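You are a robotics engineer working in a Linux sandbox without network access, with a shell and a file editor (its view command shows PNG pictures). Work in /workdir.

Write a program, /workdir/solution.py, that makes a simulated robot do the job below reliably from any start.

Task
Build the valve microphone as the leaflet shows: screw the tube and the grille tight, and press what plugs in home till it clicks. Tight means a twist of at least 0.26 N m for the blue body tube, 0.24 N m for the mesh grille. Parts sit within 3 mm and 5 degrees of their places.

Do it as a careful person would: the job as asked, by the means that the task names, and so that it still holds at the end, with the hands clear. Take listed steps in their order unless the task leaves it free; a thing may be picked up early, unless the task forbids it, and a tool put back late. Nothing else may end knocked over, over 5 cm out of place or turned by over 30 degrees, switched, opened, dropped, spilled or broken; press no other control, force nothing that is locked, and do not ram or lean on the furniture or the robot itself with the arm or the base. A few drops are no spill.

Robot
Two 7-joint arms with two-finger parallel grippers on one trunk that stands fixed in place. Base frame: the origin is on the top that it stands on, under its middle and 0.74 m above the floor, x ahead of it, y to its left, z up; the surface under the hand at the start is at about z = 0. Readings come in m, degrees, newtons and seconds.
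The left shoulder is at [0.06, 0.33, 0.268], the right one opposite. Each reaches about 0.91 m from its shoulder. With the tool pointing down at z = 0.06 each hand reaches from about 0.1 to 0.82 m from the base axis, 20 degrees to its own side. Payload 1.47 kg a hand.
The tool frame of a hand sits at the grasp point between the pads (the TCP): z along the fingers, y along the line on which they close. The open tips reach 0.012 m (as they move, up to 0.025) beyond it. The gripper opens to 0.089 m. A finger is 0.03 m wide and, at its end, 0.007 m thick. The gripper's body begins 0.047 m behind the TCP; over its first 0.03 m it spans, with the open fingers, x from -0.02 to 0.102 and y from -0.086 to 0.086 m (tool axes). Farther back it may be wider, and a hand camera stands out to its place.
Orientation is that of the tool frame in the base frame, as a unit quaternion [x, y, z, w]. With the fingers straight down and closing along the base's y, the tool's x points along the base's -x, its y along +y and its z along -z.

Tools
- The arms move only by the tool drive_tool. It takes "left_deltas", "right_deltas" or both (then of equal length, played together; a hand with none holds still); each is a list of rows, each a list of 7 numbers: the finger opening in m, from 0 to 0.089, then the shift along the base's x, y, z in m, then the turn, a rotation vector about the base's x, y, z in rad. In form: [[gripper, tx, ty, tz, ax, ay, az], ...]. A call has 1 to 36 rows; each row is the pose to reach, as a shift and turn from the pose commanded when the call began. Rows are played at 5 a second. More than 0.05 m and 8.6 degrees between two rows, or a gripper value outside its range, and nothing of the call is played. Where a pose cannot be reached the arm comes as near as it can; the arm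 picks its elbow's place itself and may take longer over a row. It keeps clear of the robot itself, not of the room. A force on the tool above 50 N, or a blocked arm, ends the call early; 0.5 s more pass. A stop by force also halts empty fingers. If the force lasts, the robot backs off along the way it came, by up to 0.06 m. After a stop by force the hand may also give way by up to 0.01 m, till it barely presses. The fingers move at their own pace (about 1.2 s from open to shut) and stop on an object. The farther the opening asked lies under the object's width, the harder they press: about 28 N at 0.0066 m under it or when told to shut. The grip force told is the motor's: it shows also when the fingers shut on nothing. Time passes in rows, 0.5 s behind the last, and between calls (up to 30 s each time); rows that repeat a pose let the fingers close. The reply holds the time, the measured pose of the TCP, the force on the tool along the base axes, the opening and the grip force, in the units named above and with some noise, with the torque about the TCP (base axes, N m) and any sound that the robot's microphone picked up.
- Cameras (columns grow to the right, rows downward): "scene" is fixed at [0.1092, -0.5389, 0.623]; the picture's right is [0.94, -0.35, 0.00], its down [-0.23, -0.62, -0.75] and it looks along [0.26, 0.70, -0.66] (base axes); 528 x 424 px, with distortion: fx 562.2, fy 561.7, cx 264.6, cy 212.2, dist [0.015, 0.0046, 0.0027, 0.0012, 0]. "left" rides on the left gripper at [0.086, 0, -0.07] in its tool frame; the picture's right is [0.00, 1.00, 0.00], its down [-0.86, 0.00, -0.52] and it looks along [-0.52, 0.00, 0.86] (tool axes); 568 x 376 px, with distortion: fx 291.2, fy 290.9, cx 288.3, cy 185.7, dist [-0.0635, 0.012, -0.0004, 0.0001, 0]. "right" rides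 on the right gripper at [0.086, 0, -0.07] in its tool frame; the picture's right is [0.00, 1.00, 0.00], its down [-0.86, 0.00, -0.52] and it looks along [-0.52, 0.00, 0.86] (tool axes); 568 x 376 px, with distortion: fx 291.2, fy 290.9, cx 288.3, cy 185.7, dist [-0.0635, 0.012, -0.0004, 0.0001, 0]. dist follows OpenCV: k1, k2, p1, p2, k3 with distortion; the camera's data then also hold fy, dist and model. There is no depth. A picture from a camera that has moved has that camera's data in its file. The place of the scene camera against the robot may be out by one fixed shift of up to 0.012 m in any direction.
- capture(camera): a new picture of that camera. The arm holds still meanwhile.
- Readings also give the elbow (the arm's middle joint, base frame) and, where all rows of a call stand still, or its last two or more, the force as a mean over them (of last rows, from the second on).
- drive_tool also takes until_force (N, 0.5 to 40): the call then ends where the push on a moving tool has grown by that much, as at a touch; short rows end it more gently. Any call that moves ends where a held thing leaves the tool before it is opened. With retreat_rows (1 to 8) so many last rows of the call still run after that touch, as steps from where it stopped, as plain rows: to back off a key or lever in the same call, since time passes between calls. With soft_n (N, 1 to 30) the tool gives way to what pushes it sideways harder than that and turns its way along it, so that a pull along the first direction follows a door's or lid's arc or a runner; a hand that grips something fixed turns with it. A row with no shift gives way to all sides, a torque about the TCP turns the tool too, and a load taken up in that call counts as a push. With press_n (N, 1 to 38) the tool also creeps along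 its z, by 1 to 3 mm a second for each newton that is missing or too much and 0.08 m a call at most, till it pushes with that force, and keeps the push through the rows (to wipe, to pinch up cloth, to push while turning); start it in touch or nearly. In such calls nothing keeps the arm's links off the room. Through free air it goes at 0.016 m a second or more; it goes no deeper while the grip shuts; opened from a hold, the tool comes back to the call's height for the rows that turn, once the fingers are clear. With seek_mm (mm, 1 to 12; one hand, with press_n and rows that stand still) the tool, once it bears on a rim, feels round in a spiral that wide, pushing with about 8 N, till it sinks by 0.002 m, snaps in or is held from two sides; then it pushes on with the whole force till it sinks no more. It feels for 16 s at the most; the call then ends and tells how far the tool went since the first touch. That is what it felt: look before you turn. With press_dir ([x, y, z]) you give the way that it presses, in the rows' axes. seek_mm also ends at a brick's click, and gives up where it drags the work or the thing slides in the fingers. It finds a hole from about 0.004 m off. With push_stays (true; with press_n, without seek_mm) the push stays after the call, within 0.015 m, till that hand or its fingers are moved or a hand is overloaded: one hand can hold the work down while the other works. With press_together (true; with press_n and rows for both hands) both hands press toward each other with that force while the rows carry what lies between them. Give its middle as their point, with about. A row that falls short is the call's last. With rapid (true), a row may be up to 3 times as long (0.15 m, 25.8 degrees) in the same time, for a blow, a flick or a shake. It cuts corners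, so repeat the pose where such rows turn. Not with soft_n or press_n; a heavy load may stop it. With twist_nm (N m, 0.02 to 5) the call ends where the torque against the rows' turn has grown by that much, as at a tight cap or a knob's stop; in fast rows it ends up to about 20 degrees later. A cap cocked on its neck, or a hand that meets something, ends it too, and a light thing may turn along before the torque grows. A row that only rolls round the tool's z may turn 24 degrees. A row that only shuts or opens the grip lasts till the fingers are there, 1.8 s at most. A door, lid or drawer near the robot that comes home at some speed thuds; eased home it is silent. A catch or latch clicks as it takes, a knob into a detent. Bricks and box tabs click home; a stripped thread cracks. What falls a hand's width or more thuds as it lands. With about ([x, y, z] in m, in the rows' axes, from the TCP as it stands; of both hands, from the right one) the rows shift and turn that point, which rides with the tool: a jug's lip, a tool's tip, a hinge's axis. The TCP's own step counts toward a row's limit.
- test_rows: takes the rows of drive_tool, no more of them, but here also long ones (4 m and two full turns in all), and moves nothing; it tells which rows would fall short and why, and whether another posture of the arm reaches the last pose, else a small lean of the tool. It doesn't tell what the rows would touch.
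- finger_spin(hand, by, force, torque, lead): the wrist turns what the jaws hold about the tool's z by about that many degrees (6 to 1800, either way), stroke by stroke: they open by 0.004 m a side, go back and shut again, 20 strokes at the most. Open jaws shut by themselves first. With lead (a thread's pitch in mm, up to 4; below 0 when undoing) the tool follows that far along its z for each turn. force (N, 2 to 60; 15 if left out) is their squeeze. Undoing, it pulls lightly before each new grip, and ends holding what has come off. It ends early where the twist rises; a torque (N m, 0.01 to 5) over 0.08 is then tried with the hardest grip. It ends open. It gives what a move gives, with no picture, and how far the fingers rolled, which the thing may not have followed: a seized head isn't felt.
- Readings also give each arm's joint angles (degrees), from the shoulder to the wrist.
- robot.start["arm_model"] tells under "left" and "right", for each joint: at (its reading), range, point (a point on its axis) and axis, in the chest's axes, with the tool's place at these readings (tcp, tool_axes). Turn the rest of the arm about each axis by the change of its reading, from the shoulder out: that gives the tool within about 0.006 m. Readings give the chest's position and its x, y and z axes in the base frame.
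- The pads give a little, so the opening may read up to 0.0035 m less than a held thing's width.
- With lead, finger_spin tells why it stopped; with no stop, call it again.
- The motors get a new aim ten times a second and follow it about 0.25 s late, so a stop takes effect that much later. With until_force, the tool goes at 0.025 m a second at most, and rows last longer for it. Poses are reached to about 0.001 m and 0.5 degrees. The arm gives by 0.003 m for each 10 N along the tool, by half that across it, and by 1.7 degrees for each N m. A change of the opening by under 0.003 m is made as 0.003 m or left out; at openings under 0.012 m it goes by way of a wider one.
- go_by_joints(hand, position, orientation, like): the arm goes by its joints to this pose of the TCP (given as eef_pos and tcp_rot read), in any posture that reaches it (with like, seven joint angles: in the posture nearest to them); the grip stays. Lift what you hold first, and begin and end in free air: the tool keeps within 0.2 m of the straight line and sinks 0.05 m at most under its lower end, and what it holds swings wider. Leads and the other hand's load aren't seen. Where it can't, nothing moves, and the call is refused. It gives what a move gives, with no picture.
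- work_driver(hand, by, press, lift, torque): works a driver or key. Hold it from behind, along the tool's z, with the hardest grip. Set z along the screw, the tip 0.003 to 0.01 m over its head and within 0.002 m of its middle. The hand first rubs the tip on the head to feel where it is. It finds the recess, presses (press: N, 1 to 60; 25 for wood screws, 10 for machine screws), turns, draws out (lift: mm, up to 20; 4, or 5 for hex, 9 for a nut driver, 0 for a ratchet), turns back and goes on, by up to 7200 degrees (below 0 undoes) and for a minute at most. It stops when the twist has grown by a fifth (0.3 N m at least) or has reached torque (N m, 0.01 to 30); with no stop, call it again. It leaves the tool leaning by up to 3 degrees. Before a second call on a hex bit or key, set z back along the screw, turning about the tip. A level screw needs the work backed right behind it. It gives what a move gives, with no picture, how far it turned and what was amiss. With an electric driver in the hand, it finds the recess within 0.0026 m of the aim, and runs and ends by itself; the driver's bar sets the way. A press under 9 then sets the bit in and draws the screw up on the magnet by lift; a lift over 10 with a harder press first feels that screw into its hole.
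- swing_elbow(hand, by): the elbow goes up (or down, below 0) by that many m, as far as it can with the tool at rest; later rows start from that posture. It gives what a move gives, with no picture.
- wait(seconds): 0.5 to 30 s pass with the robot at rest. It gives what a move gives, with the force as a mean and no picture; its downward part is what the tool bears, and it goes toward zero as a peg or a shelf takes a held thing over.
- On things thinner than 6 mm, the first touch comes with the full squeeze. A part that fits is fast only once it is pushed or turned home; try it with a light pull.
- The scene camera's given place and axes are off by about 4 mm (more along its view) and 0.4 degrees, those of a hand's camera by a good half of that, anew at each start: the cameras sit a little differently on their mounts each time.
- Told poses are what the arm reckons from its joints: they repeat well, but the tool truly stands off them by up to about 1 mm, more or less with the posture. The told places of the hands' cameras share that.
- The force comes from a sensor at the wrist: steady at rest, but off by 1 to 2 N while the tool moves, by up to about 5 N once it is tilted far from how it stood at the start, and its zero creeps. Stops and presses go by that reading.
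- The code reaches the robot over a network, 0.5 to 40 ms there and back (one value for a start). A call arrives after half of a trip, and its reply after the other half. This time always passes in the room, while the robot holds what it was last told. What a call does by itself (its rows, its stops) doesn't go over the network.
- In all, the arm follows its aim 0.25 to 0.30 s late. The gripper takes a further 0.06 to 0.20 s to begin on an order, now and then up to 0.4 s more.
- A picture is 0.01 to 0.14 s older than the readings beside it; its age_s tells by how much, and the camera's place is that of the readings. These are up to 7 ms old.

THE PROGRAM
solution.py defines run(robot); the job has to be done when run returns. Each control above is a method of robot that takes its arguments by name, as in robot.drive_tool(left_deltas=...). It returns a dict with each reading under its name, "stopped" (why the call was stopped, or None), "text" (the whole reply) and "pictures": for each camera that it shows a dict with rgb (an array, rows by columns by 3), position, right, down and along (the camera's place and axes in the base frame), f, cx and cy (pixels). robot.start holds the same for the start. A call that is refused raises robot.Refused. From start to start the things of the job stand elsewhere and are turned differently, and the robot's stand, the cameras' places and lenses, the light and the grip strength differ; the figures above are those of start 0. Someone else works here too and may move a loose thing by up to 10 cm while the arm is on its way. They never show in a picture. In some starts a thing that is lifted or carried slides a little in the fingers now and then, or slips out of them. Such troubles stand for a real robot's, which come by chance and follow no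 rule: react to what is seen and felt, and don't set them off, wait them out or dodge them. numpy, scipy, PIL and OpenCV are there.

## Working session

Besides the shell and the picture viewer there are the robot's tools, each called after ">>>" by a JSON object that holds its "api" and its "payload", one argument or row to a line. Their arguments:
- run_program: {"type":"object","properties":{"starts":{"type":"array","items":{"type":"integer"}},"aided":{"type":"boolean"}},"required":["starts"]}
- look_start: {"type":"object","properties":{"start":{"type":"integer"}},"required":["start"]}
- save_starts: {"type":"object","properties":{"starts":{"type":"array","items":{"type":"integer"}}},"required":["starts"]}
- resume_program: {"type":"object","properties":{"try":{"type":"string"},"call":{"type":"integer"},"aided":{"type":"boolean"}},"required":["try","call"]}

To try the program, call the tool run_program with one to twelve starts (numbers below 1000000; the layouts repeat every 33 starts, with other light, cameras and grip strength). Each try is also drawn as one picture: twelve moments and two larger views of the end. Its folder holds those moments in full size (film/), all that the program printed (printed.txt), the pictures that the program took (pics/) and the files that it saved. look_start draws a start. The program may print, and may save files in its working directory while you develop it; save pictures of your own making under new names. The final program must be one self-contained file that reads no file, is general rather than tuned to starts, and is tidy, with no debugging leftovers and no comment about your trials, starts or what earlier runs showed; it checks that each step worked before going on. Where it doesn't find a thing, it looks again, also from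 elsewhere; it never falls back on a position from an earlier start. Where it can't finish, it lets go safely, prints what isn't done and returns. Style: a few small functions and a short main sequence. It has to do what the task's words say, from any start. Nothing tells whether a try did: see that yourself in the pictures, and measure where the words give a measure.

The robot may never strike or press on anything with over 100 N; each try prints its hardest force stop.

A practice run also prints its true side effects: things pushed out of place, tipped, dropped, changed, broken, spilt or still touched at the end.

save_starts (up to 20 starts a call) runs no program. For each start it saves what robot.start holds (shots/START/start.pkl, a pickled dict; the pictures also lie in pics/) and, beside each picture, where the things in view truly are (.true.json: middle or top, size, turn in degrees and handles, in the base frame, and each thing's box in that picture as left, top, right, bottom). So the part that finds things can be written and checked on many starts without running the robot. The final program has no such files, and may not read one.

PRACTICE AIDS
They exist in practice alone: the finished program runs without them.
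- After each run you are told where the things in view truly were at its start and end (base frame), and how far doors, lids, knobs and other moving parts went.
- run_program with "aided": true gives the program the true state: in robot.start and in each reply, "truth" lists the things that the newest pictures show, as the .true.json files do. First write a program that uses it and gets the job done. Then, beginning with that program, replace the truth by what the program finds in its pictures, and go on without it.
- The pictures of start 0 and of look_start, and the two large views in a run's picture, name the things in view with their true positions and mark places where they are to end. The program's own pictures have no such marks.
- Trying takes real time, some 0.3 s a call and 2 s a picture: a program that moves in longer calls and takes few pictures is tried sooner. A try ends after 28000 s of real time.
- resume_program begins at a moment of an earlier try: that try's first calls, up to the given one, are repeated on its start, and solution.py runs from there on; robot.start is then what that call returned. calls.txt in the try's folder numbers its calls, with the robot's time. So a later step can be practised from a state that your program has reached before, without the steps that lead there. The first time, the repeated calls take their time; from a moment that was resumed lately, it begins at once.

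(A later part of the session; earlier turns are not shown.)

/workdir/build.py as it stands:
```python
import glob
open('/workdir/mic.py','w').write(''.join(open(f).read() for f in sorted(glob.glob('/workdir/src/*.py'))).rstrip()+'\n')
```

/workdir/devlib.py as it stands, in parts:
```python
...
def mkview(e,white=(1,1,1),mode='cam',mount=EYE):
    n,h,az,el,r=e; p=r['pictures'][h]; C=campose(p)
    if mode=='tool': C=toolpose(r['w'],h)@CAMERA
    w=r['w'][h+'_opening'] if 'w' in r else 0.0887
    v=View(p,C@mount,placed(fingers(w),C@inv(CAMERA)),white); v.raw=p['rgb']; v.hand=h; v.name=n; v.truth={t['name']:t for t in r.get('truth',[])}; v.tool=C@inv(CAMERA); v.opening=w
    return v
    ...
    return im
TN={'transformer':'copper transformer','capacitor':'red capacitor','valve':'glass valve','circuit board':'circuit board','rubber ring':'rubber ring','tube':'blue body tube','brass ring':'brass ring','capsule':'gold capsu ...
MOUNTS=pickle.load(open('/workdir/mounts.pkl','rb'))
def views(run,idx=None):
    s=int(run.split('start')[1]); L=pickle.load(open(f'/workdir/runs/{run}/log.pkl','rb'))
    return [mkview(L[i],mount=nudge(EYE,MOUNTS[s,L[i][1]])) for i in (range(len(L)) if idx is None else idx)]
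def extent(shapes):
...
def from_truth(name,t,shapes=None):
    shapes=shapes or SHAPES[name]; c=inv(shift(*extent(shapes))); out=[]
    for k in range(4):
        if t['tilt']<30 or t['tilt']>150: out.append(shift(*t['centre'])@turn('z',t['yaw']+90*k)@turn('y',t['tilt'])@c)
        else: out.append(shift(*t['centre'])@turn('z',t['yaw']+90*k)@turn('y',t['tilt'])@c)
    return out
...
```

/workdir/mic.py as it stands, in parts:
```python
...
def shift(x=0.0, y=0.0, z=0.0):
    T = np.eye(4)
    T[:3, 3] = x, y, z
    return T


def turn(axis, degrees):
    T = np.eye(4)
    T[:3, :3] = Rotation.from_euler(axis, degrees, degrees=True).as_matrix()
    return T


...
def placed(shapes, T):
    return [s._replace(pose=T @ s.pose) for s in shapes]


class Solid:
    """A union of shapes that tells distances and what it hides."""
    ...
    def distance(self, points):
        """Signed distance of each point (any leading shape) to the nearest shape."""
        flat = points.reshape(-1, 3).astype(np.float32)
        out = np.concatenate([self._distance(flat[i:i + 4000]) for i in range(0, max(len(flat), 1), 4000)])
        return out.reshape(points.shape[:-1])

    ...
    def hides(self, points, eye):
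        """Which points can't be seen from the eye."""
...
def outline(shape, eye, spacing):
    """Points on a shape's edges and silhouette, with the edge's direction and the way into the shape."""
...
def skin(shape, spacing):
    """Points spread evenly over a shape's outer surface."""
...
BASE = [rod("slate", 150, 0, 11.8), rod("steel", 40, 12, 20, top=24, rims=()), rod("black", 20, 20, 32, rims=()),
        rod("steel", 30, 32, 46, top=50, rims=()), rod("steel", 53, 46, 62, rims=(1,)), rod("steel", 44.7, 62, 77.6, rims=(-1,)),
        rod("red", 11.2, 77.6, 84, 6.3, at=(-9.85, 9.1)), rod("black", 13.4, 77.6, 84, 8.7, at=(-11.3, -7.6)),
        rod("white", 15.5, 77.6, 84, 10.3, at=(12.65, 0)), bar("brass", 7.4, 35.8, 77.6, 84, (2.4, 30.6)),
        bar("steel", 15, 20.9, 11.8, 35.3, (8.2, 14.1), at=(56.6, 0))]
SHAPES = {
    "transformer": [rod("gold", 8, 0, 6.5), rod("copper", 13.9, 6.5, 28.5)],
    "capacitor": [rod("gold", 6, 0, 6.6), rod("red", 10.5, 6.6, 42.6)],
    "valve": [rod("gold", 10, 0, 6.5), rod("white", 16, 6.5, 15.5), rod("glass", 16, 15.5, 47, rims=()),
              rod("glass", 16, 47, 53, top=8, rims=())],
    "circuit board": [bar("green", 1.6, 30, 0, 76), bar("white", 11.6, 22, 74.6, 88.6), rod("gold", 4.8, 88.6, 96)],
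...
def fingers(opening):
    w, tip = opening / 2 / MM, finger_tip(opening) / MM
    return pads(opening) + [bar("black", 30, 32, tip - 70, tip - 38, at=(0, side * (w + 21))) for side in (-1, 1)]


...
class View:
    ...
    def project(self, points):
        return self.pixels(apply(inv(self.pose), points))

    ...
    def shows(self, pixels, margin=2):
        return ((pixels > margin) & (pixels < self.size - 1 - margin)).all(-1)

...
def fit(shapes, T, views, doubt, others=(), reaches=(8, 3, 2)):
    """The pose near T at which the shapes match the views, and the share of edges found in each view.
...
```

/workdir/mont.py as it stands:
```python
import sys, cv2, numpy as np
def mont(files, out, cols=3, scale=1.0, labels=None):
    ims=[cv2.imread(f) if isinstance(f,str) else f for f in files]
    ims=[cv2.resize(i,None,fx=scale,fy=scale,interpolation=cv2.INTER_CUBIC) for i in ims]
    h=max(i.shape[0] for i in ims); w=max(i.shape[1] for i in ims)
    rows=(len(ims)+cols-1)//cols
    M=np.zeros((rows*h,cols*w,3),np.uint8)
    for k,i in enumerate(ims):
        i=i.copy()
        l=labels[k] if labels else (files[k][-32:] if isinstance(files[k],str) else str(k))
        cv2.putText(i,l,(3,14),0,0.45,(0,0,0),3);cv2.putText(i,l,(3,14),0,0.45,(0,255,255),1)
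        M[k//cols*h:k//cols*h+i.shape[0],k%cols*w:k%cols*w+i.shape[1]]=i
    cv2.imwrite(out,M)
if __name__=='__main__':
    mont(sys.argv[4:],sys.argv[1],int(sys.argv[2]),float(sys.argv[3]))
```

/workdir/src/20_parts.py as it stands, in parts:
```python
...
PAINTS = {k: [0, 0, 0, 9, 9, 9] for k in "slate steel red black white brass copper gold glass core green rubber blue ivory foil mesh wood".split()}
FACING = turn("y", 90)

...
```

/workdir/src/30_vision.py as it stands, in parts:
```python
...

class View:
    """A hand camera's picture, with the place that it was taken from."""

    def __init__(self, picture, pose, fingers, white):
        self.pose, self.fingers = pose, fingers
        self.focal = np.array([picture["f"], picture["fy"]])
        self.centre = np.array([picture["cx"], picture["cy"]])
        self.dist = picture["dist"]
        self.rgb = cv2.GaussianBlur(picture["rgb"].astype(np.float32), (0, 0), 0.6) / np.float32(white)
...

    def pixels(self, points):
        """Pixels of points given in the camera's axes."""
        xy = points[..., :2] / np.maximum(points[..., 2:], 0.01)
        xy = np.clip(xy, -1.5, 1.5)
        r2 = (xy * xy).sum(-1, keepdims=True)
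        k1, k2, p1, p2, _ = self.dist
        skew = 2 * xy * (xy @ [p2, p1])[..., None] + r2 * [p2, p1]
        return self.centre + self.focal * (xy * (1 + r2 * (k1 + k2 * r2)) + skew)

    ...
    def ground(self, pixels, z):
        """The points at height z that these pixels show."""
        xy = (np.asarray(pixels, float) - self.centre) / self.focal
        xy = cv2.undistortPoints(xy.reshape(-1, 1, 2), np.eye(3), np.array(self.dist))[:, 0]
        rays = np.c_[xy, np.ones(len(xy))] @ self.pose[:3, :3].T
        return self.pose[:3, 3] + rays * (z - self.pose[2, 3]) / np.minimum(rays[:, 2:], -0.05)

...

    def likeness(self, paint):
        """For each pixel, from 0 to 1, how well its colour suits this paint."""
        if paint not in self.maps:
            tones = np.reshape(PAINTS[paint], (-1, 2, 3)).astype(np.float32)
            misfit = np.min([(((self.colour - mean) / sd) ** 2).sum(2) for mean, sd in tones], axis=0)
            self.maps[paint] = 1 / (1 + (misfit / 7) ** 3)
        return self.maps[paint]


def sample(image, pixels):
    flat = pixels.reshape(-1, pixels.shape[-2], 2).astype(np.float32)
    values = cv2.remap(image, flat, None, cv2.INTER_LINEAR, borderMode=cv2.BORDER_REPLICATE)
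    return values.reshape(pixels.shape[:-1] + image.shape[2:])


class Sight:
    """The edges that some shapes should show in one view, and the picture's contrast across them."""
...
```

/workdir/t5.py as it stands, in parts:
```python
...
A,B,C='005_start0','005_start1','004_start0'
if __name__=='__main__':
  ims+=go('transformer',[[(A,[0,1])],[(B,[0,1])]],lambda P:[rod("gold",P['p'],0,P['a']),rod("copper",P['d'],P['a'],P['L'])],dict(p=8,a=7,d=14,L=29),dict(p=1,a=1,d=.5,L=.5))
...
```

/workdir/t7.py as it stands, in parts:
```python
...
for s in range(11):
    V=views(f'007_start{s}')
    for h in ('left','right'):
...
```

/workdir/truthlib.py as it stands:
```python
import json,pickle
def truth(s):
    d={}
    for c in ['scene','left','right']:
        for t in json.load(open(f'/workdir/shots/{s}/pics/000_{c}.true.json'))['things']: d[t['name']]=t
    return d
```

View /workdir/v/b.png

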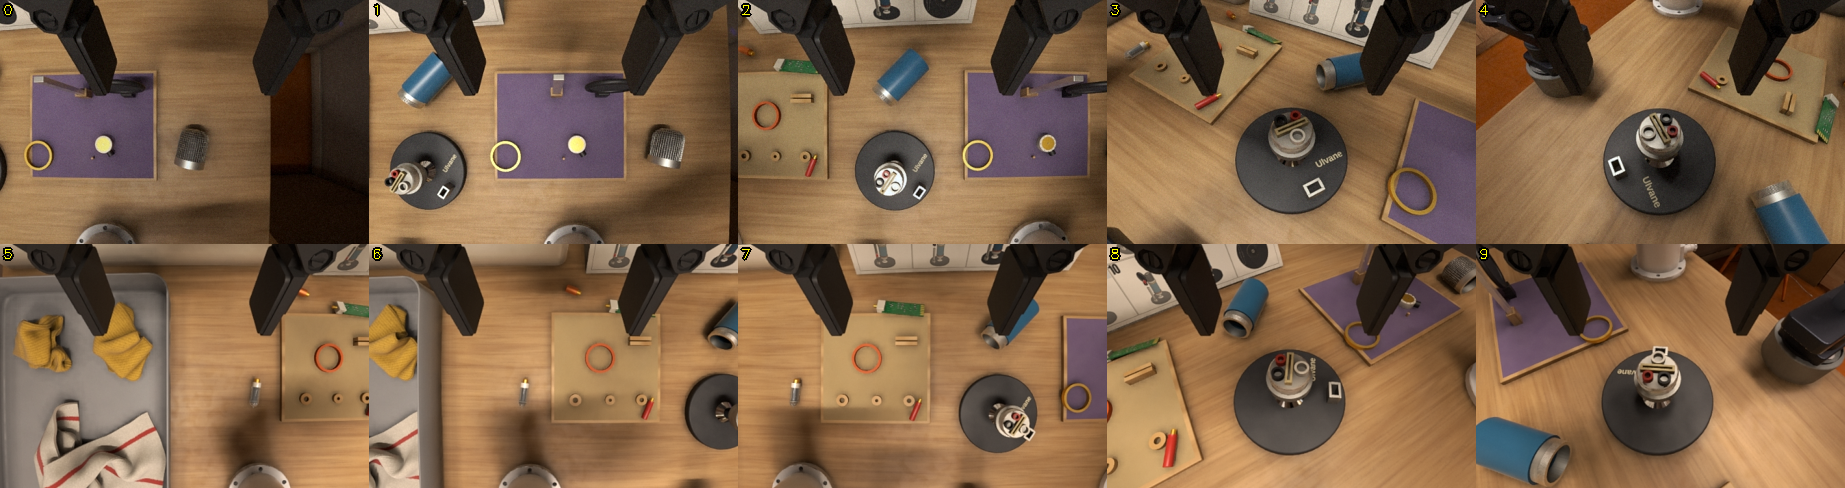

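```bash
cd /workdir && cat > t8.py <<'E'
from devlib import *
from multiprocessing import Pool
def one(s):
    V=views(f'007_start{s}'); out={}
    for name in list(SHAPES)+['base']:
        sh=BASE if name=='base' else SHAPES[name]
        ts=[v.truth[TN[name]] for v in V if TN[name] in v.truth]
        if not ts: print('none',s,name); continue
        t=ts[0]
        W=[v for v in V if TN[name] in v.truth and norm(np.array(v.truth[TN[name]]['centre'])-t['centre'])<0.0015 and v.shows(v.project(np.array([t['centre']])),5)[0]]
        if name=='base': T,f=fit(sh,shift(*t['centre'][:2],0)@turn('z',t['yaw']-90),W,(1,1,.3,0,0,1),reaches=(4,2))
        else:
            c=from_truth(name,t,sh)
            if name in('post','pop screen'): c=[c[1]]
            res=[fit(sh,T,W,(.5,.5,.5,1,1,2),reaches=(4,2)) for T in c]
            k=int(np.argmax([r[1].mean() for r in res])); T,f=res[k]
            print(s,name,k,t['tilt'],[round(r[1].mean(),2) for r in res],len(W))
        out[name]=(T,[V.index(v) for v in W],f)
    return out
if __name__=='__main__':
    with Pool(2) as p: R=p.map(one,range(11))
    pickle.dump(R,open('poses7.pkl','wb'))
E
time python3 t8.py | sort -k2,2 -k1,1n | awk '{printf "%s | ", $0; if(NR%3==0) print ""}'
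```

```text
0 brass ring 3 0 [np.float64(0.74), np.float64(0.74), np.float64(0.74), np.float64(0.74)] 7 | 1 brass ring 3 0 [np.float64(0.7), np.float64(0.7), np.float64(0.7), np.float64(0.7)] 6 | 2 brass ring 3 0 [np.float64(0.71), np.float64(0.71), np.float64(0.71), np.float64(0.71)] 7 | 
3 brass ring 3 0 [np.float64(0.73), np.float64(0.73), np.float64(0.73), np.float64(0.73)] 7 | 4 brass ring 0 0 [np.float64(0.74), np.float64(0.74), np.float64(0.74), np.float64(0.74)] 7 | 5 brass ring 2 0 [np.float64(0.72), np.float64(0.72), np.float64(0.72), np.float64(0.72)] 6 | 
6 brass ring 1 0 [np.float64(0.68), np.float64(0.68), np.float64(0.68), np.float64(0.68)] 6 | 7 brass ring 2 0 [np.float64(0.67), np.float64(0.67), np.float64(0.67), np.float64(0.67)] 7 | 8 brass ring 3 0 [np.float64(0.78), np.float64(0.78), np.float64(0.78), np.float64(0.78)] 5 | 
9 brass ring 3 0 [np.float64(0.7), np.float64(0.7), np.float64(0.7), np.float64(0.7)] 6 | 10 brass ring 1 18 [np.float64(0.49), np.float64(0.72), np.float64(0.48), np.float64(0.41)] 6 | 0 capacitor 3 90 [np.float64(0.08), np.float64(0.45), np.float64(0.04), np.float64(0.63)] 5 | 
1 capacitor 3 90 [np.float64(0.09), np.float64(0.38), np.float64(0.11), np.float64(0.53)] 7 | 2 capacitor 2 108 [np.float64(0.22), np.float64(0.23), np.float64(0.23), np.float64(0.09)] 6 | 3 capacitor 3 90 [np.float64(0.1), np.float64(0.42), np.float64(0.09), np.float64(0.55)] 6 | 
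4 capacitor 3 90 [np.float64(0.06), np.float64(0.46), np.float64(0.06), np.float64(0.57)] 4 | 5 capacitor 1 90 [np.float64(0.18), np.float64(0.53), np.float64(0.28), np.float64(0.37)] 7 | 6 capacitor 3 90 [np.float64(0.11), np.float64(0.44), np.float64(0.09), np.float64(0.58)] 5 | 
7 capacitor 3 90 [np.float64(0.04), np.float64(0.43), np.float64(0.04), np.float64(0.59)] 6 | 8 capacitor 3 90 [np.float64(0.09), np.float64(0.41), np.float64(0.09), np.float64(0.54)] 4 | 9 capacitor 0 90 [np.float64(0.33), np.float64(0.12), np.float64(0.21), np.float64(0.14)] 5 | 
10 capacitor 3 90 [np.float64(0.11), np.float64(0.48), np.float64(0.15), np.float64(0.66)] 6 | 0 capsule 3 0 [np.float64(0.2), np.float64(0.58), np.float64(0.2), np.float64(0.59)] 5 | 1 capsule 3 90 [np.float64(0.3), np.float64(0.31), np.float64(0.35), np.float64(0.68)] 6 | 
2 capsule 3 90 [np.float64(0.26), np.float64(0.26), np.float64(0.26), np.float64(0.58)] 6 | 3 capsule 3 90 [np.float64(0.19), np.float64(0.2), np.float64(0.24), np.float64(0.52)] 5 | 4 capsule 3 90 [np.float64(0.31), np.float64(0.31), np.float64(0.32), np.float64(0.61)] 5 | 
5 capsule 3 90 [np.float64(0.28), np.float64(0.26), np.float64(0.23), np.float64(0.59)] 5 | 6 capsule 3 90 [np.float64(0.26), np.float64(0.28), np.float64(0.28), np.float64(0.56)] 5 | 7 capsule 3 90 [np.float64(0.24), np.float64(0.3), np.float64(0.26), np.float64(0.61)] 5 | 
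8 capsule 3 90 [np.float64(0.3), np.float64(0.3), np.float64(0.3), np.float64(0.66)] 6 | 9 capsule 3 90 [np.float64(0.31), np.float64(0.3), np.float64(0.24), np.float64(0.55)] 5 | 10 capsule 3 72 [np.float64(0.27), np.float64(0.28), np.float64(0.27), np.float64(0.47)] 6 | 
0 circuit board 3 96 [np.float64(0.07), np.float64(0.31), np.float64(0.12), np.float64(0.51)] 4 | 1 circuit board 3 93 [np.float64(0.12), np.float64(0.41), np.float64(0.07), np.float64(0.56)] 8 | 2 circuit board 3 86 [np.float64(0.04), np.float64(0.39), np.float64(0.06), np.float64(0.68)] 6 | 
3 circuit board 3 88 [np.float64(0.11), np.float64(0.24), np.float64(0.1), np.float64(0.28)] 7 | 4 circuit board 3 85 [np.float64(0.18), np.float64(0.45), np.float64(0.11), np.float64(0.64)] 6 | 5 circuit board 3 86 [np.float64(0.13), np.float64(0.38), np.float64(0.08), np.float64(0.55)] 7 | 
6 circuit board 3 85 [np.float64(0.07), np.float64(0.38), np.float64(0.06), np.float64(0.63)] 7 | 7 circuit board 3 90 [np.float64(0.1), np.float64(0.46), np.float64(0.09), np.float64(0.56)] 6 | 8 circuit board 3 91 [np.float64(0.06), np.float64(0.49), np.float64(0.08), np.float64(0.65)] 5 | 
9 circuit board 3 94 [np.float64(0.14), np.float64(0.4), np.float64(0.09), np.float64(0.53)] 6 | 10 circuit board 3 86 [np.float64(0.08), np.float64(0.47), np.float64(0.13), np.float64(0.65)] 6 | 0 grille 0 90 [np.float64(0.28), np.float64(0.21), np.float64(0.17), np.float64(0.15)] 5 | 
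1 grille 0 90 [np.float64(0.64), np.float64(0.19), np.float64(0.31), np.float64(0.31)] 3 | 2 grille 0 90 [np.float64(0.42), np.float64(0.21), np.float64(0.29), np.float64(0.23)] 6 | 3 grille 1 90 [np.float64(0.16), np.float64(0.36), np.float64(0.17), np.float64(0.25)] 4 | 
4 grille 0 90 [np.float64(0.6), np.float64(0.2), np.float64(0.34), np.float64(0.28)] 4 | 5 grille 0 100 [np.float64(0.58), np.float64(0.18), np.float64(0.25), np.float64(0.27)] 3 | 6 grille 2 180 [np.float64(0.42), np.float64(0.42), np.float64(0.42), np.float64(0.41)] 4 | 
7 grille 3 88 [np.float64(0.23), np.float64(0.31), np.float64(0.2), np.float64(0.39)] 4 | 8 grille 3 88 [np.float64(0.25), np.float64(0.24), np.float64(0.25), np.float64(0.31)] 5 | 9 grille 0 90 [np.float64(0.36), np.float64(0.21), np.float64(0.29), np.float64(0.21)] 4 | 
10 grille 0 90 [np.float64(0.53), np.float64(0.18), np.float64(0.33), np.float64(0.25)] 5 | 0 pop screen 0 0 [np.float64(0.42)] 5 | 1 pop screen 0 0 [np.float64(0.51)] 4 | 
2 pop screen 0 0 [np.float64(0.33)] 5 | 3 pop screen 0 0 [np.float64(0.39)] 5 | 4 pop screen 0 0 [np.float64(0.47)] 5 | 
5 pop screen 0 0 [np.float64(0.44)] 5 | 6 pop screen 0 0 [np.float64(0.36)] 5 | 7 pop screen 0 0 [np.float64(0.38)] 5 | 
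8 pop screen 0 0 [np.float64(0.4)] 5 | 9 pop screen 0 0 [np.float64(0.26)] 5 | 10 pop screen 0 0 [np.float64(0.42)] 5 | 
0 post 0 0 [np.float64(0.38)] 5 | 1 post 0 0 [np.float64(0.34)] 5 | 2 post 0 0 [np.float64(0.34)] 5 | 
3 post 0 0 [np.float64(0.35)] 5 | 4 post 0 0 [np.float64(0.29)] 5 | 5 post 0 0 [np.float64(0.31)] 5 | 
6 post 0 0 [np.float64(0.27)] 5 | 7 post 0 0 [np.float64(0.33)] 5 | 8 post 0 0 [np.float64(0.23)] 6 | 
9 post 0 0 [np.float64(0.3)] 5 | 10 post 0 0 [np.float64(0.28)] 5 | 0 rubber ring 3 0 [np.float64(0.53), np.float64(0.53), np.float64(0.53), np.float64(0.54)] 4 | 
1 rubber ring 0 16 [np.float64(0.49), np.float64(0.32), np.float64(0.28), np.float64(0.34)] 6 | 2 rubber ring 3 12 [np.float64(0.41), np.float64(0.34), np.float64(0.42), np.float64(0.62)] 4 | 3 rubber ring 0 0 [np.float64(0.55), np.float64(0.55), np.float64(0.54), np.float64(0.54)] 6 | 
4 rubber ring 0 14 [np.float64(0.45), np.float64(0.36), np.float64(0.33), np.float64(0.37)] 4 | 5 rubber ring 3 0 [np.float64(0.55), np.float64(0.54), np.float64(0.55), np.float64(0.55)] 5 | 6 rubber ring 3 0 [np.float64(0.5), np.float64(0.51), np.float64(0.51), np.float64(0.51)] 6 | 
7 rubber ring 0 0 [np.float64(0.69), np.float64(0.68), np.float64(0.69), np.float64(0.68)] 5 | 8 rubber ring 2 0 [np.float64(0.63), np.float64(0.63), np.float64(0.63), np.float64(0.61)] 5 | 9 rubber ring 1 0 [np.float64(0.52), np.float64(0.52), np.float64(0.52), np.float64(0.52)] 6 | 
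10 rubber ring 1 0 [np.float64(0.53), np.float64(0.57), np.float64(0.52), np.float64(0.55)] 4 | 0 transformer 3 90 [np.float64(0.22), np.float64(0.38), np.float64(0.24), np.float64(0.51)] 6 | 1 transformer 1 90 [np.float64(0.15), np.float64(0.49), np.float64(0.12), np.float64(0.34)] 5 | 
2 transformer 1 90 [np.float64(0.1), np.float64(0.42), np.float64(0.15), np.float64(0.28)] 4 | 3 transformer 3 90 [np.float64(0.17), np.float64(0.26), np.float64(0.12), np.float64(0.4)] 5 | 4 transformer 1 90 [np.float64(0.17), np.float64(0.57), np.float64(0.2), np.float64(0.33)] 6 | 
5 transformer 3 90 [np.float64(0.17), np.float64(0.3), np.float64(0.11), np.float64(0.42)] 6 | 6 transformer 0 90 [np.float64(0.53), np.float64(0.27), np.float64(0.38), np.float64(0.17)] 6 | 7 transformer 1 90 [np.float64(0.15), np.float64(0.36), np.float64(0.16), np.float64(0.23)] 5 | 
8 transformer 3 90 [np.float64(0.21), np.float64(0.35), np.float64(0.21), np.float64(0.53)] 7 | 9 transformer 3 90 [np.float64(0.18), np.float64(0.34), np.float64(0.17), np.float64(0.44)] 6 | 10 transformer 3 90 [np.float64(0.18), np.float64(0.36), np.float64(0.24), np.float64(0.57)] 6 | 
0 tube 2 81 [np.float64(0.22), np.float64(0.09), np.float64(0.59), np.float64(0.09)] 6 | 1 tube 1 100 [np.float64(0.11), np.float64(0.51), np.float64(0.15), np.float64(0.2)] 6 | 2 tube 3 90 [np.float64(0.16), np.float64(0.39), np.float64(0.16), np.float64(0.54)] 7 | 
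3 tube 3 90 [np.float64(0.07), np.float64(0.29), np.float64(0.07), np.float64(0.54)] 7 | 4 tube 0 90 [np.float64(0.16), np.float64(0.1), np.float64(0.15), np.float64(0.1)] 7 | 5 tube 3 0 [np.float64(0.59), np.float64(0.59), np.float64(0.59), np.float64(0.59)] 6 | 
6 tube 3 98 [np.float64(0.13), np.float64(0.25), np.float64(0.15), np.float64(0.56)] 7 | 7 tube 3 90 [np.float64(0.13), np.float64(0.4), np.float64(0.1), np.float64(0.6)] 7 | 8 tube 3 89 [np.float64(0.14), np.float64(0.42), np.float64(0.15), np.float64(0.6)] 6 | 
9 tube 0 90 [np.float64(0.16), np.float64(0.11), np.float64(0.16), np.float64(0.12)] 6 | 10 tube 3 90 [np.float64(0.09), np.float64(0.37), np.float64(0.09), np.float64(0.57)] 8 | 0 valve 3 0 [np.float64(0.25), np.float64(0.25), np.float64(0.25), np.float64(0.25)] 4 | 
1 valve 0 90 [np.float64(0.34), np.float64(0.09), np.float64(0.33), np.float64(0.08)] 4 | 2 valve 0 90 [np.float64(0.4), np.float64(0.06), np.float64(0.22), np.float64(0.12)] 4 | 3 valve 3 90 [np.float64(0.09), np.float64(0.25), np.float64(0.09), np.float64(0.37)] 5 | 
4 valve 0 90 [np.float64(0.47), np.float64(0.06), np.float64(0.32), np.float64(0.13)] 3 | 5 valve 3 90 [np.float64(0.11), np.float64(0.37), np.float64(0.14), np.float64(0.52)] 5 | 6 valve 1 0 [np.float64(0.38), np.float64(0.39), np.float64(0.39), np.float64(0.39)] 5 | 
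7 valve 3 0 [np.float64(0.25), np.float64(0.25), np.float64(0.25), np.float64(0.25)] 4 | 8 valve 0 0 [np.float64(0.35), np.float64(0.35), np.float64(0.35), np.float64(0.35)] 4 | 9 valve 0 0 [np.float64(0.35), np.float64(0.35), np.float64(0.35), np.float64(0.35)] 5 | 
10 valve 1 90 [np.float64(0.11), np.float64(0.45), np.float64(0.03), np.float64(0.26)] 3 | 
real	0m23.945s
user	0m46.844s
sys	0m0.526s
```

```bash
cd /workdir && cat > t9.py <<'E'
from devlib import *
def tint(rgbs):
    rgb = np.concatenate([p[::3, ::3].reshape(-1, 3) for p in rgbs]) + 1.0
    red, yellow = np.log(rgb[:, :2] / rgb[:, 1:]).T
    wood = rgb[(abs(red - 0.3) < 0.15) & (abs(yellow - 0.44) < 0.2) & (rgb[:, 0] > 60)]
    m=np.median(np.log(wood)@np.array([[1,0,1/3],[-1,1,1/3],[0,-1,1/3]]),axis=0)
    return np.r_[m,len(wood)/len(rgb)]
A=[];B=[]
for s in range(40):
    st=pickle.load(open(f'shots/{s}/start.pkl','rb'))
    for h in ('left','right'):
        a=tint([st['pictures'][h]['rgb']]); A.append(a)
        if s<11:
            b=tint([v.raw for v in views(f'007_start{s}') if v.hand==h and v.name=='survey']); B.append(b)
A=np.array(A);B=np.array(B)
np.set_printoptions(precision=3)
print(A.mean(0),A.std(0),A.min(0),A.max(0)); print(B.mean(0),B.std(0)); D=A[:22]-B; print(D[::2].mean(0),D[1::2].mean(0),D.std(0),abs(D).max(0))
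print([ (np.round(pickle.load(open(f'shots/{s}/start.pkl','rb'))['left_eef_pos'],2).tolist(),np.round(pickle.load(open(f'shots/{s}/start.pkl','rb'))['right_eef_pos'],2).tolist()) for s in range(0,33,4)])
E
python3 t9.py
```

```text
[0.28  0.429 4.704 0.396] [0.028 0.038 0.175 0.052] [0.227 0.288 4.274 0.207] [0.365 0.496 5.135 0.509]
[0.271 0.408 4.784 0.569] [0.024 0.03  0.109 0.077]
[ 0.005  0.02   0.014 -0.23 ] [ 0.016  0.035 -0.165 -0.126] [0.011 0.014 0.12  0.076] [0.027 0.049 0.323 0.3  ]
[([0.36, 0.54, 0.36], [0.39, 0.07, 0.33]), ([0.44, 0.49, 0.3], [0.46, 0.03, 0.35]), ([0.35, 0.17, 0.36], [0.45, -0.1, 0.28]), ([0.42, 0.48, 0.32], [0.46, 0.06, 0.27]), ([0.43, 0.16, 0.29], [0.39, -0.25, 0.32]), ([0.4, 0.53, 0.31], [0.46, 0.02, 0.28]), ([0.37, 0.12, 0.35], [0.36, -0.15, 0.31]), ([0.43, 0.16, 0.26], [0.36, -0.15, 0.36]), ([0.37, 0.45, 0.36], [0.46, 0.04, 0.34])]
```

```bash
cd /workdir && python3 - <<'E'
s=open('src/30_vision.py').read()
a=s.index('class View'); b=s.index('    def pixels')
s=s[:a]+'''def colours(rgb):
    """Redness, yellowness and lightness of each pixel, all as logarithms."""
    return np.log(rgb + np.float32(8)) @ np.float32([[1, 0, 1 / 3], [-1, 1, 1 / 3], [0, -1, 1 / 3]])


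def colour_cast(picture):
    """The camera's cast in this light, as a factor for each channel, judged by the table's wood."""
    seen = colours(picture["rgb"]).reshape(-1, 3)
    wood = seen[(np.abs(seen - WOOD) < [0.14, 0.18, 0.7]).all(1)]
    red, yellow, _ = np.median(np.r_[wood, [WOOD] * 500], axis=0) - WOOD
    return np.exp([red, 0, -yellow])


class View:
    """A hand camera's picture, with the place that it was taken from."""

    def __init__(self, picture, pose, fingers, cast):
        self.pose, self.fingers = pose, fingers
        self.focal = np.array([picture["f"], picture["fy"]])
        self.centre = np.array([picture["cx"], picture["cy"]])
        self.dist = picture["dist"]
        self.rgb = cv2.GaussianBlur(picture["rgb"].astype(np.float32), (0, 0), 0.6) / np.float32(cast)
        self.size = np.array(self.rgb.shape[1::-1])
        self.colours = colours(self.rgb)
        self.table = self._density("table") + 0.01
        self.maps = {}

'''+s[b:]
a=s.index('    def likeness'); b=s.index('def sample')
s=s[:a]+'''    def _density(self, paint):
        total = 0
        for share, *tone in np.float32(PAINTS[paint]) / 100:
            mean, sd = np.reshape(tone, (2, 3))
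            total = total + share / sd.prod() / 16 * np.exp(-0.5 * np.square((self.colours - mean) / sd) @ np.ones(3, np.float32))
        return total

    def likeness(self, paint):
        """For each pixel, from 0 to 1, how much more it looks like this paint than like the table or a board."""
        if paint not in self.maps:
            density = self._density(paint)
            self.maps[paint] = density / (density + self.table)
        return self.maps[paint]


'''+s[b:]
open('src/30_vision.py','w').write(s)
s=open('src/20_parts.py').read()
a=s.index('PAINTS'); b=s.index('FACING =')
s=s[:a]+s[b:]
open('src/20_parts.py','w').write(s)
open('src/15_paints.py','w').write('''

# ---------------------------------------------------------------- colours

WOOD = [0.26, 0.39, 4.8]
PAINTS = {k: [[100,0,0,400,100,100,100]] for k in "table slate steel red black white brass copper gold glass green rubber blue ivory foil mesh".split()}


''')
s=open('devlib.py').read()
s=s.replace("    return [mkview(L[i],mount=","    return [mkview(L[i],white=cast(s,L[i][1]),mount=")
s+='''
import functools
@functools.lru_cache(None)
def cast(s,h): return colour_cast(pickle.load(open(f'/workdir/shots/{s}/start.pkl','rb'))['pictures'][h])
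'''
open('devlib.py','w').write(s)
E
python3 build.py
cat > t10.py <<'E'
from devlib import *
from truthlib import truth
from collections import defaultdict
def samples(v,things,D,tag):
    allsh=[s for sh,T in things.values() for s in placed(sh,T)]
    solid=Solid(allsh+v.fingers); eye=v.pose[:3,3]
    for name,(sh,T) in things.items():
        if not v.shows(v.project(T[None,:3,3]),-40)[0]: continue
        e=Sight(v,sh,inv(v.pose)@T,v.fingers,2).at
        for s in placed(sh,T):
            p=skin(s,max(0.001,s.half.max()/14)); u=v.project(p); k=v.shows(u); p,u=p[k],u[k]
            if not len(p): continue
            k=~solid.hides(p,eye)&(solid.distance(p)>-0.00005); u=u[k]
            if len(e) and len(u): u=u[norm(u[:,None]-e[None],axis=2).min(1)>(1.3 if s.paint not in('gold','brass','rubber') else 0.9)]
            if len(u): D[s.paint].append((name,tag,sample(v.colours,u)))
def table(v,things,tr,D,tag):
    u=np.random.rand(2500,2)*(v.size-8)+4; p=v.ground(u,0.004)
    k=(p[:,0]>0.14)&(p[:,0]<0.42)&(p[:,1]>-0.5)&(p[:,1]<tr['beige parts board']['centre'][1]+0.2)
    solid=Solid([s._replace(half=s.half+0.004,bore=s.bore*0) for sh,T in things.values() for s in placed(sh,T)]+[s._replace(half=s.half+0.012) for s in v.fingers])
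    k[k]=~solid.hides(p[k],v.pose[:3,3])
    D['table'].append(('table',tag,sample(v.colours,u[k])))
if __name__=='__main__':
    R=pickle.load(open('poses7.pkl','rb')); D=defaultdict(list)
    for s in range(11):
        V=views(f'007_start{s}')
        for i,v in enumerate(V):
            things={n:(BASE if n=='base' else SHAPES[n],T) for n,(T,idx,f) in R[s].items() if i in idx and f.mean()>(0.2 if n in('post','pop screen') else 0.345)}
            samples(v,things,D,s)
            allt={n:(BASE if n=='base' else SHAPES[n],T) for n,(T,idx,f) in R[s].items()}
            if v.name=='survey' or i%5==3: table(v,allt,truth(s),D,s)
    pickle.dump(dict(D),open('paint7.pkl','wb'))
    ims=[];lab=[]
    for k,L in D.items():
        X=np.concatenate([x for *_,x in L]); row=[]
        for a,b,ra,rb in ((0,1,(-1,1.5),(-1,1.5)),(2,0,(2,6),(-1,1.5))):
            H=np.histogram2d(X[:,b],X[:,a],bins=170,range=[rb,ra])[0][::-1]; row.append(cv2.applyColorMap((np.log1p(H)/np.log1p(H.max())*255).astype(np.uint8),cv2.COLORMAP_INFERNO))
        ims.append(np.hstack(row)); lab.append(f'{k} {len(X)}')
    mont(ims,'v/a.png',4,1,lab)
E
time python3 t10.py
```

```text
real	0m16.413s
user	0m28.278s
sys	0m0.320s
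```

View /workdir/v/a.png

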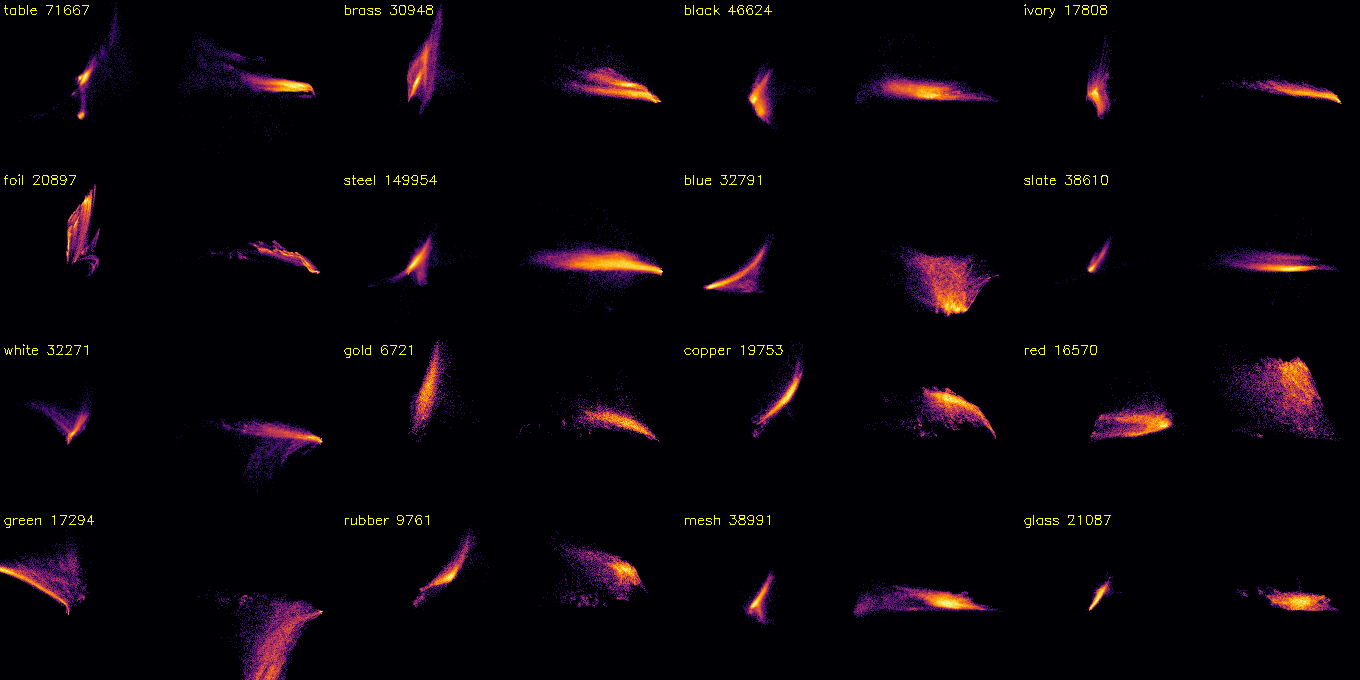

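```bash
cd /workdir && cat > learn.py <<'E'
import pickle,numpy as np,glob,textwrap
from scipy.cluster.vq import kmeans2
rng=np.random.default_rng(0)
def dens(X,w,m,s): return w/(s.prod(1)*15.75)*np.exp(-0.5*(((X[:,None]-m)/s)**2).sum(2))
def em(X,K,bg,floor):
    best=None
    for seed in range(4):
        m=kmeans2(X*[1,1,.25],K,minit='++',seed=seed)[0]/[1,1,.25]; s=np.tile(X.std(0),(K,1))*0.6; w=np.ones(K)/K
        for it in range(60):
            r=dens(X,w,m,s); tot=r.sum(1)+bg; r=r/tot[:,None]; n=r.sum(0)+1e-6
            m=r.T@X/n[:,None]; s=np.sqrt(np.array([r[:,k]@(X-m[k])**2/n[k] for k in range(K)])+np.array(floor)**2*0.5); w=n/n.sum()
        ll=np.log(tot).mean()
        if best is None or ll>best[0]: best=(ll,w,m,s)
    return best[1:]
D={}
for f in sorted(glob.glob('paint*.pkl')):
    for k,L in pickle.load(open(f,'rb')).items(): D.setdefault(k,[]).extend(L)
def pool(k,n=12000):
    X=np.concatenate([x[rng.integers(len(x),size=min(60,3*len(x)))] for *_,x in D[k] if len(x)]) if k!='table' else np.concatenate([x for *_,x in D[k]])
    return X[rng.permutation(len(X))[:n]].astype(float)
T=pool('table',30000); T=T[T[:,0]<0.48]
P={'table':em(T,4,0.02,[.02,.02,.12])}
K=dict(slate=2,steel=3,red=2,black=2,white=2,brass=3,copper=3,gold=2,glass=2,green=3,rubber=2,blue=3,ivory=2,foil=3,mesh=2)
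for k in K:
    X=pool(k); share=0.02 if k=='steel' else 0.15
    P[k]=em(X,K[k],0.004+share*dens(X,*P['table']).sum(1),[.04,.05,.2])
lines=[]
for k,(w,m,s) in P.items():
    rows=[str([int(round(v*100)) for v in np.r_[w[i],m[i],s[i]]]) for i in np.argsort(-w)]
    head=f'    "{k}": ['
    lines.append(head+(',\n'+' '*len(head)).join(', '.join(rows[i:i+3]) for i in range(0,len(rows),3))+'],')
out='''

# ---------------------------------------------------------------- colours

WOOD = [0.26, 0.39, 4.8]
# Each paint is a mixture of tones: share, mean colour and its spread, all in hundredths.
PAINTS = {
'''+'\n'.join(lines)+'\n}\n\n\n'
open('src/15_paints.py','w').write(out); print(out)
E
time python3 learn.py && python3 build.py && cat > t11.py <<'E'
from devlib import *
V=views('007_start3'); ims=[];lab=[]
for v,ps in ((V[1],'steel black mesh slate brass ivory blue'),(V[6],'glass white copper rubber red green gold')):
    ims.append(v.raw[::-1,::-1,::-1].copy()); lab.append('')
    for p in ps.split(): ims.append(cv2.cvtColor((v.likeness(p)*255).astype(np.uint8)[::-1,::-1],cv2.COLOR_GRAY2BGR)); lab.append(p)
mont(ims,'v/a.png',4,0.8,lab)
E
python3 t11.py
```

```text
# ---------------------------------------------------------------- colours

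WOOD = [0.26, 0.39, 4.8]
# Each paint is a mixture of tones: share, mean colour and its spread, all in hundredths.
PAINTS = {
    "table": [[46, 22, 34, 500, 3, 4, 20], [36, 27, 39, 474, 3, 4, 26], [15, 19, -20, 467, 2, 3, 21],
              [3, 33, 48, 411, 3, 6, 29]],
    "slate": [[88, 6, 5, 428, 4, 5, 36], [12, 18, 22, 395, 6, 8, 54]],
    "steel": [[56, 15, 15, 425, 6, 9, 48], [36, 7, 9, 486, 5, 6, 47], [8, 25, 30, 393, 5, 8, 58]],
    "red": [[70, 84, 29, 417, 22, 9, 46], [30, 47, 13, 476, 21, 6, 31]],
    "black": [[52, 10, 8, 406, 5, 8, 51], [48, 19, 7, 357, 6, 18, 46]],
    "white": [[67, 6, 11, 521, 5, 6, 30], [33, 16, 25, 437, 6, 8, 39]],
    "brass": [[49, 10, 28, 503, 5, 12, 32], [28, 28, 68, 462, 8, 15, 39], [24, 21, 36, 431, 8, 13, 41]],
    "copper": [[51, 64, 77, 427, 6, 10, 26], [40, 49, 57, 460, 8, 8, 34], [9, 17, 20, 357, 7, 8, 34]],
    "gold": [[50, 23, 62, 489, 7, 15, 27], [50, 36, 87, 432, 8, 24, 36]],
    "glass": [[54, 11, 16, 462, 5, 7, 27], [46, 20, 29, 443, 5, 6, 45]],
    "green": [[47, -83, 60, 427, 18, 7, 27], [27, -4, 39, 475, 13, 25, 53], [26, -41, 42, 453, 13, 9, 28]],
    "rubber": [[86, 60, 54, 458, 11, 11, 32], [14, 19, 21, 368, 6, 7, 29]],
    "blue": [[55, -45, -19, 441, 10, 5, 27], [30, -11, -9, 431, 11, 10, 41], [14, 13, 16, 403, 7, 10, 43]],
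    "ivory": [[67, 10, 12, 503, 5, 8, 36], [33, 20, 8, 412, 6, 16, 46]],
    "foil": [[40, 8, 56, 527, 7, 20, 20], [39, 28, 96, 460, 5, 13, 34], [21, 28, 30, 390, 8, 14, 55]],
    "mesh": [[65, 13, 13, 437, 5, 7, 31], [35, 21, 26, 372, 6, 10, 62]],
}



real	0m4.063s
user	0m4.044s
sys	0m0.204s
```

View /workdir/v/a.png

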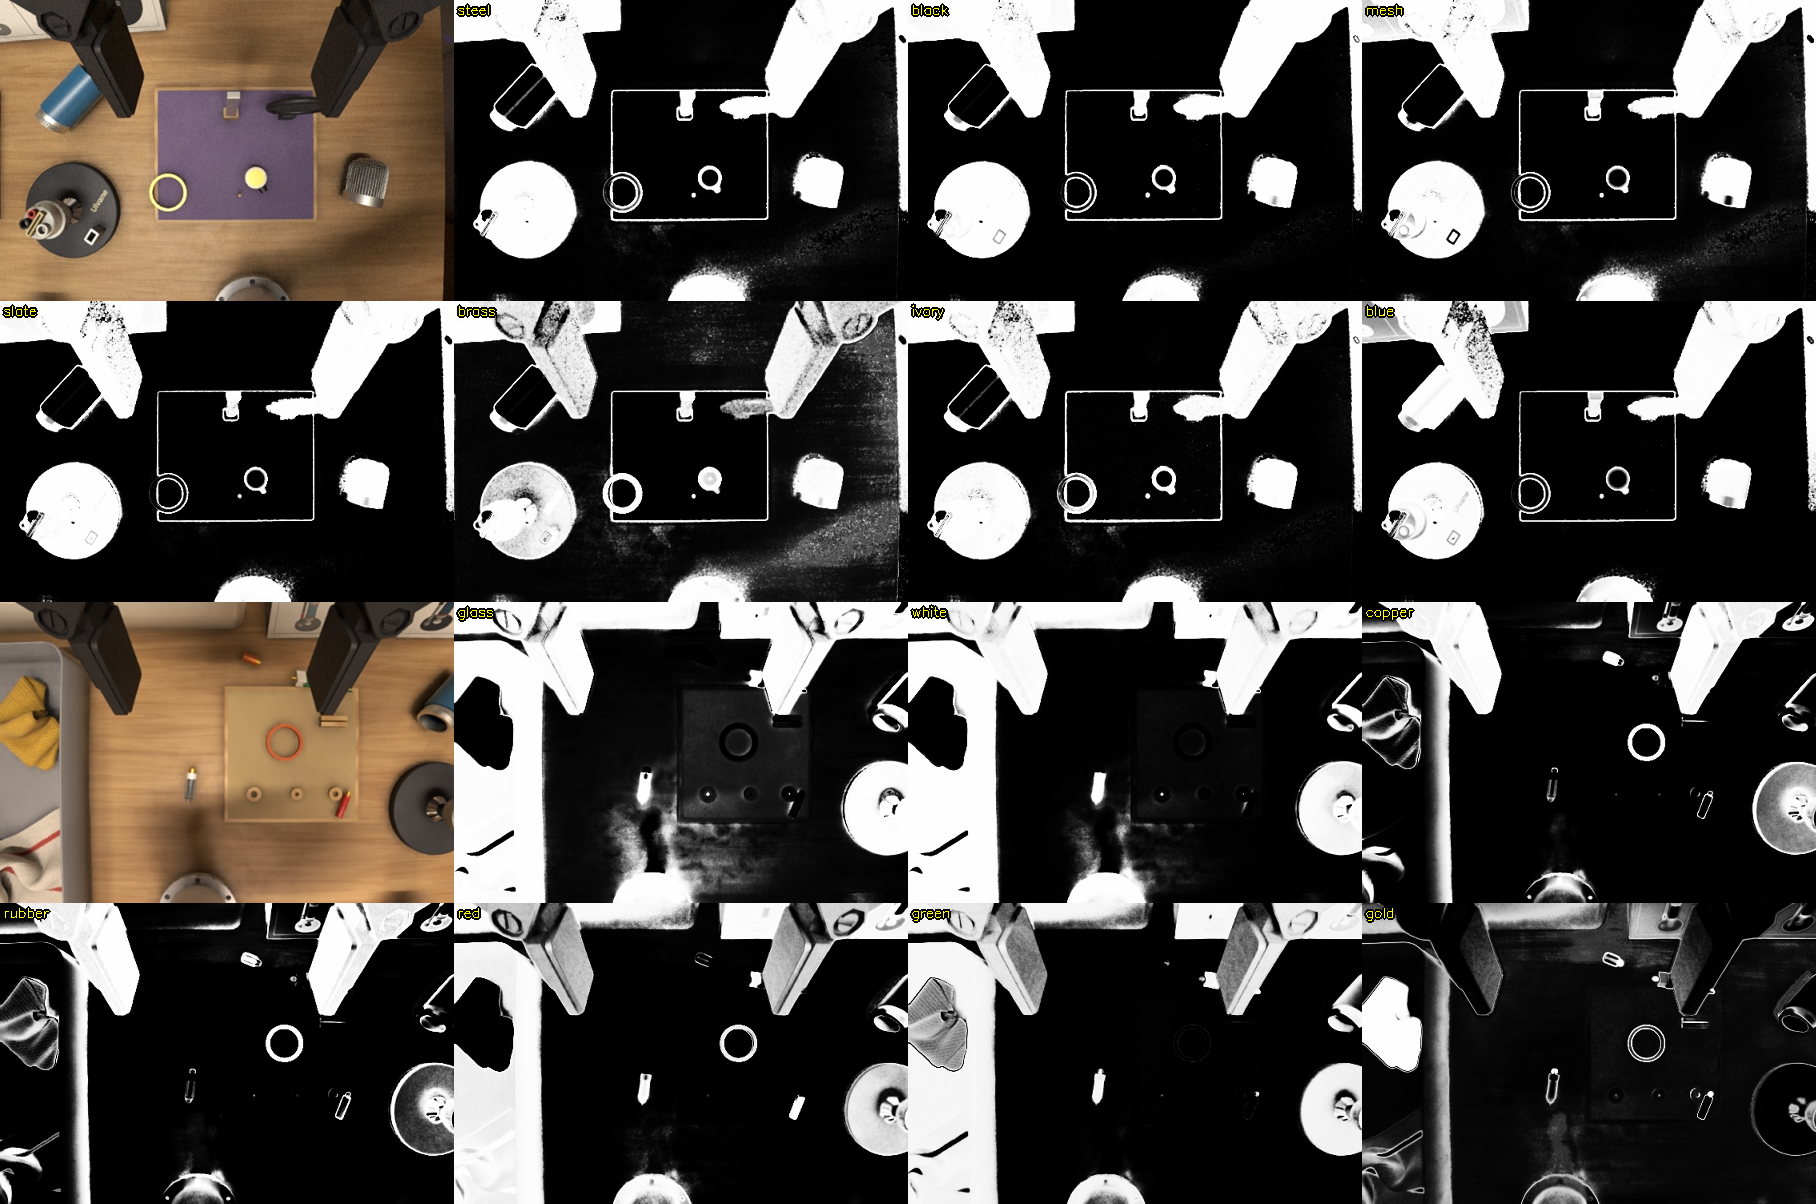

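```bash
cd /workdir && cat > t12.py <<'E'
from devlib import *
V=views('007_start7'); v=V[6]
sh=placed(fingers(v.opening),v.tool)
def draw(v,sh,k=3.2,box=(60,190,510,376)):
    im=(255*(v.raw[...,::-1]/255.)**0.45).astype(np.uint8); x0,y0,x1,y1=box
    im=cv2.resize(im[y0:y1,x0:x1],None,fx=k,fy=k,interpolation=cv2.INTER_CUBIC)
    for s in sh:
        for p in v.project(outline(s,v.pose[:3,3],0.001)[0]): cv2.circle(im,(int((p[0]-x0+.5)*k),int((p[1]-y0+.5)*k)),1,(0,255,0),-1)
    return im
if __name__=='__main__':
    cv2.imwrite('v/a.png',np.vstack([draw(v,sh,4),draw(v,[],4)]))
E
python3 t12.py; ls runs/006_start0/pics | grep png
```

```text
000_left.png
000_right.png
000_scene.png
008_right.png
012_right.png
017_right.png
023_right.png
024_scene.png
```

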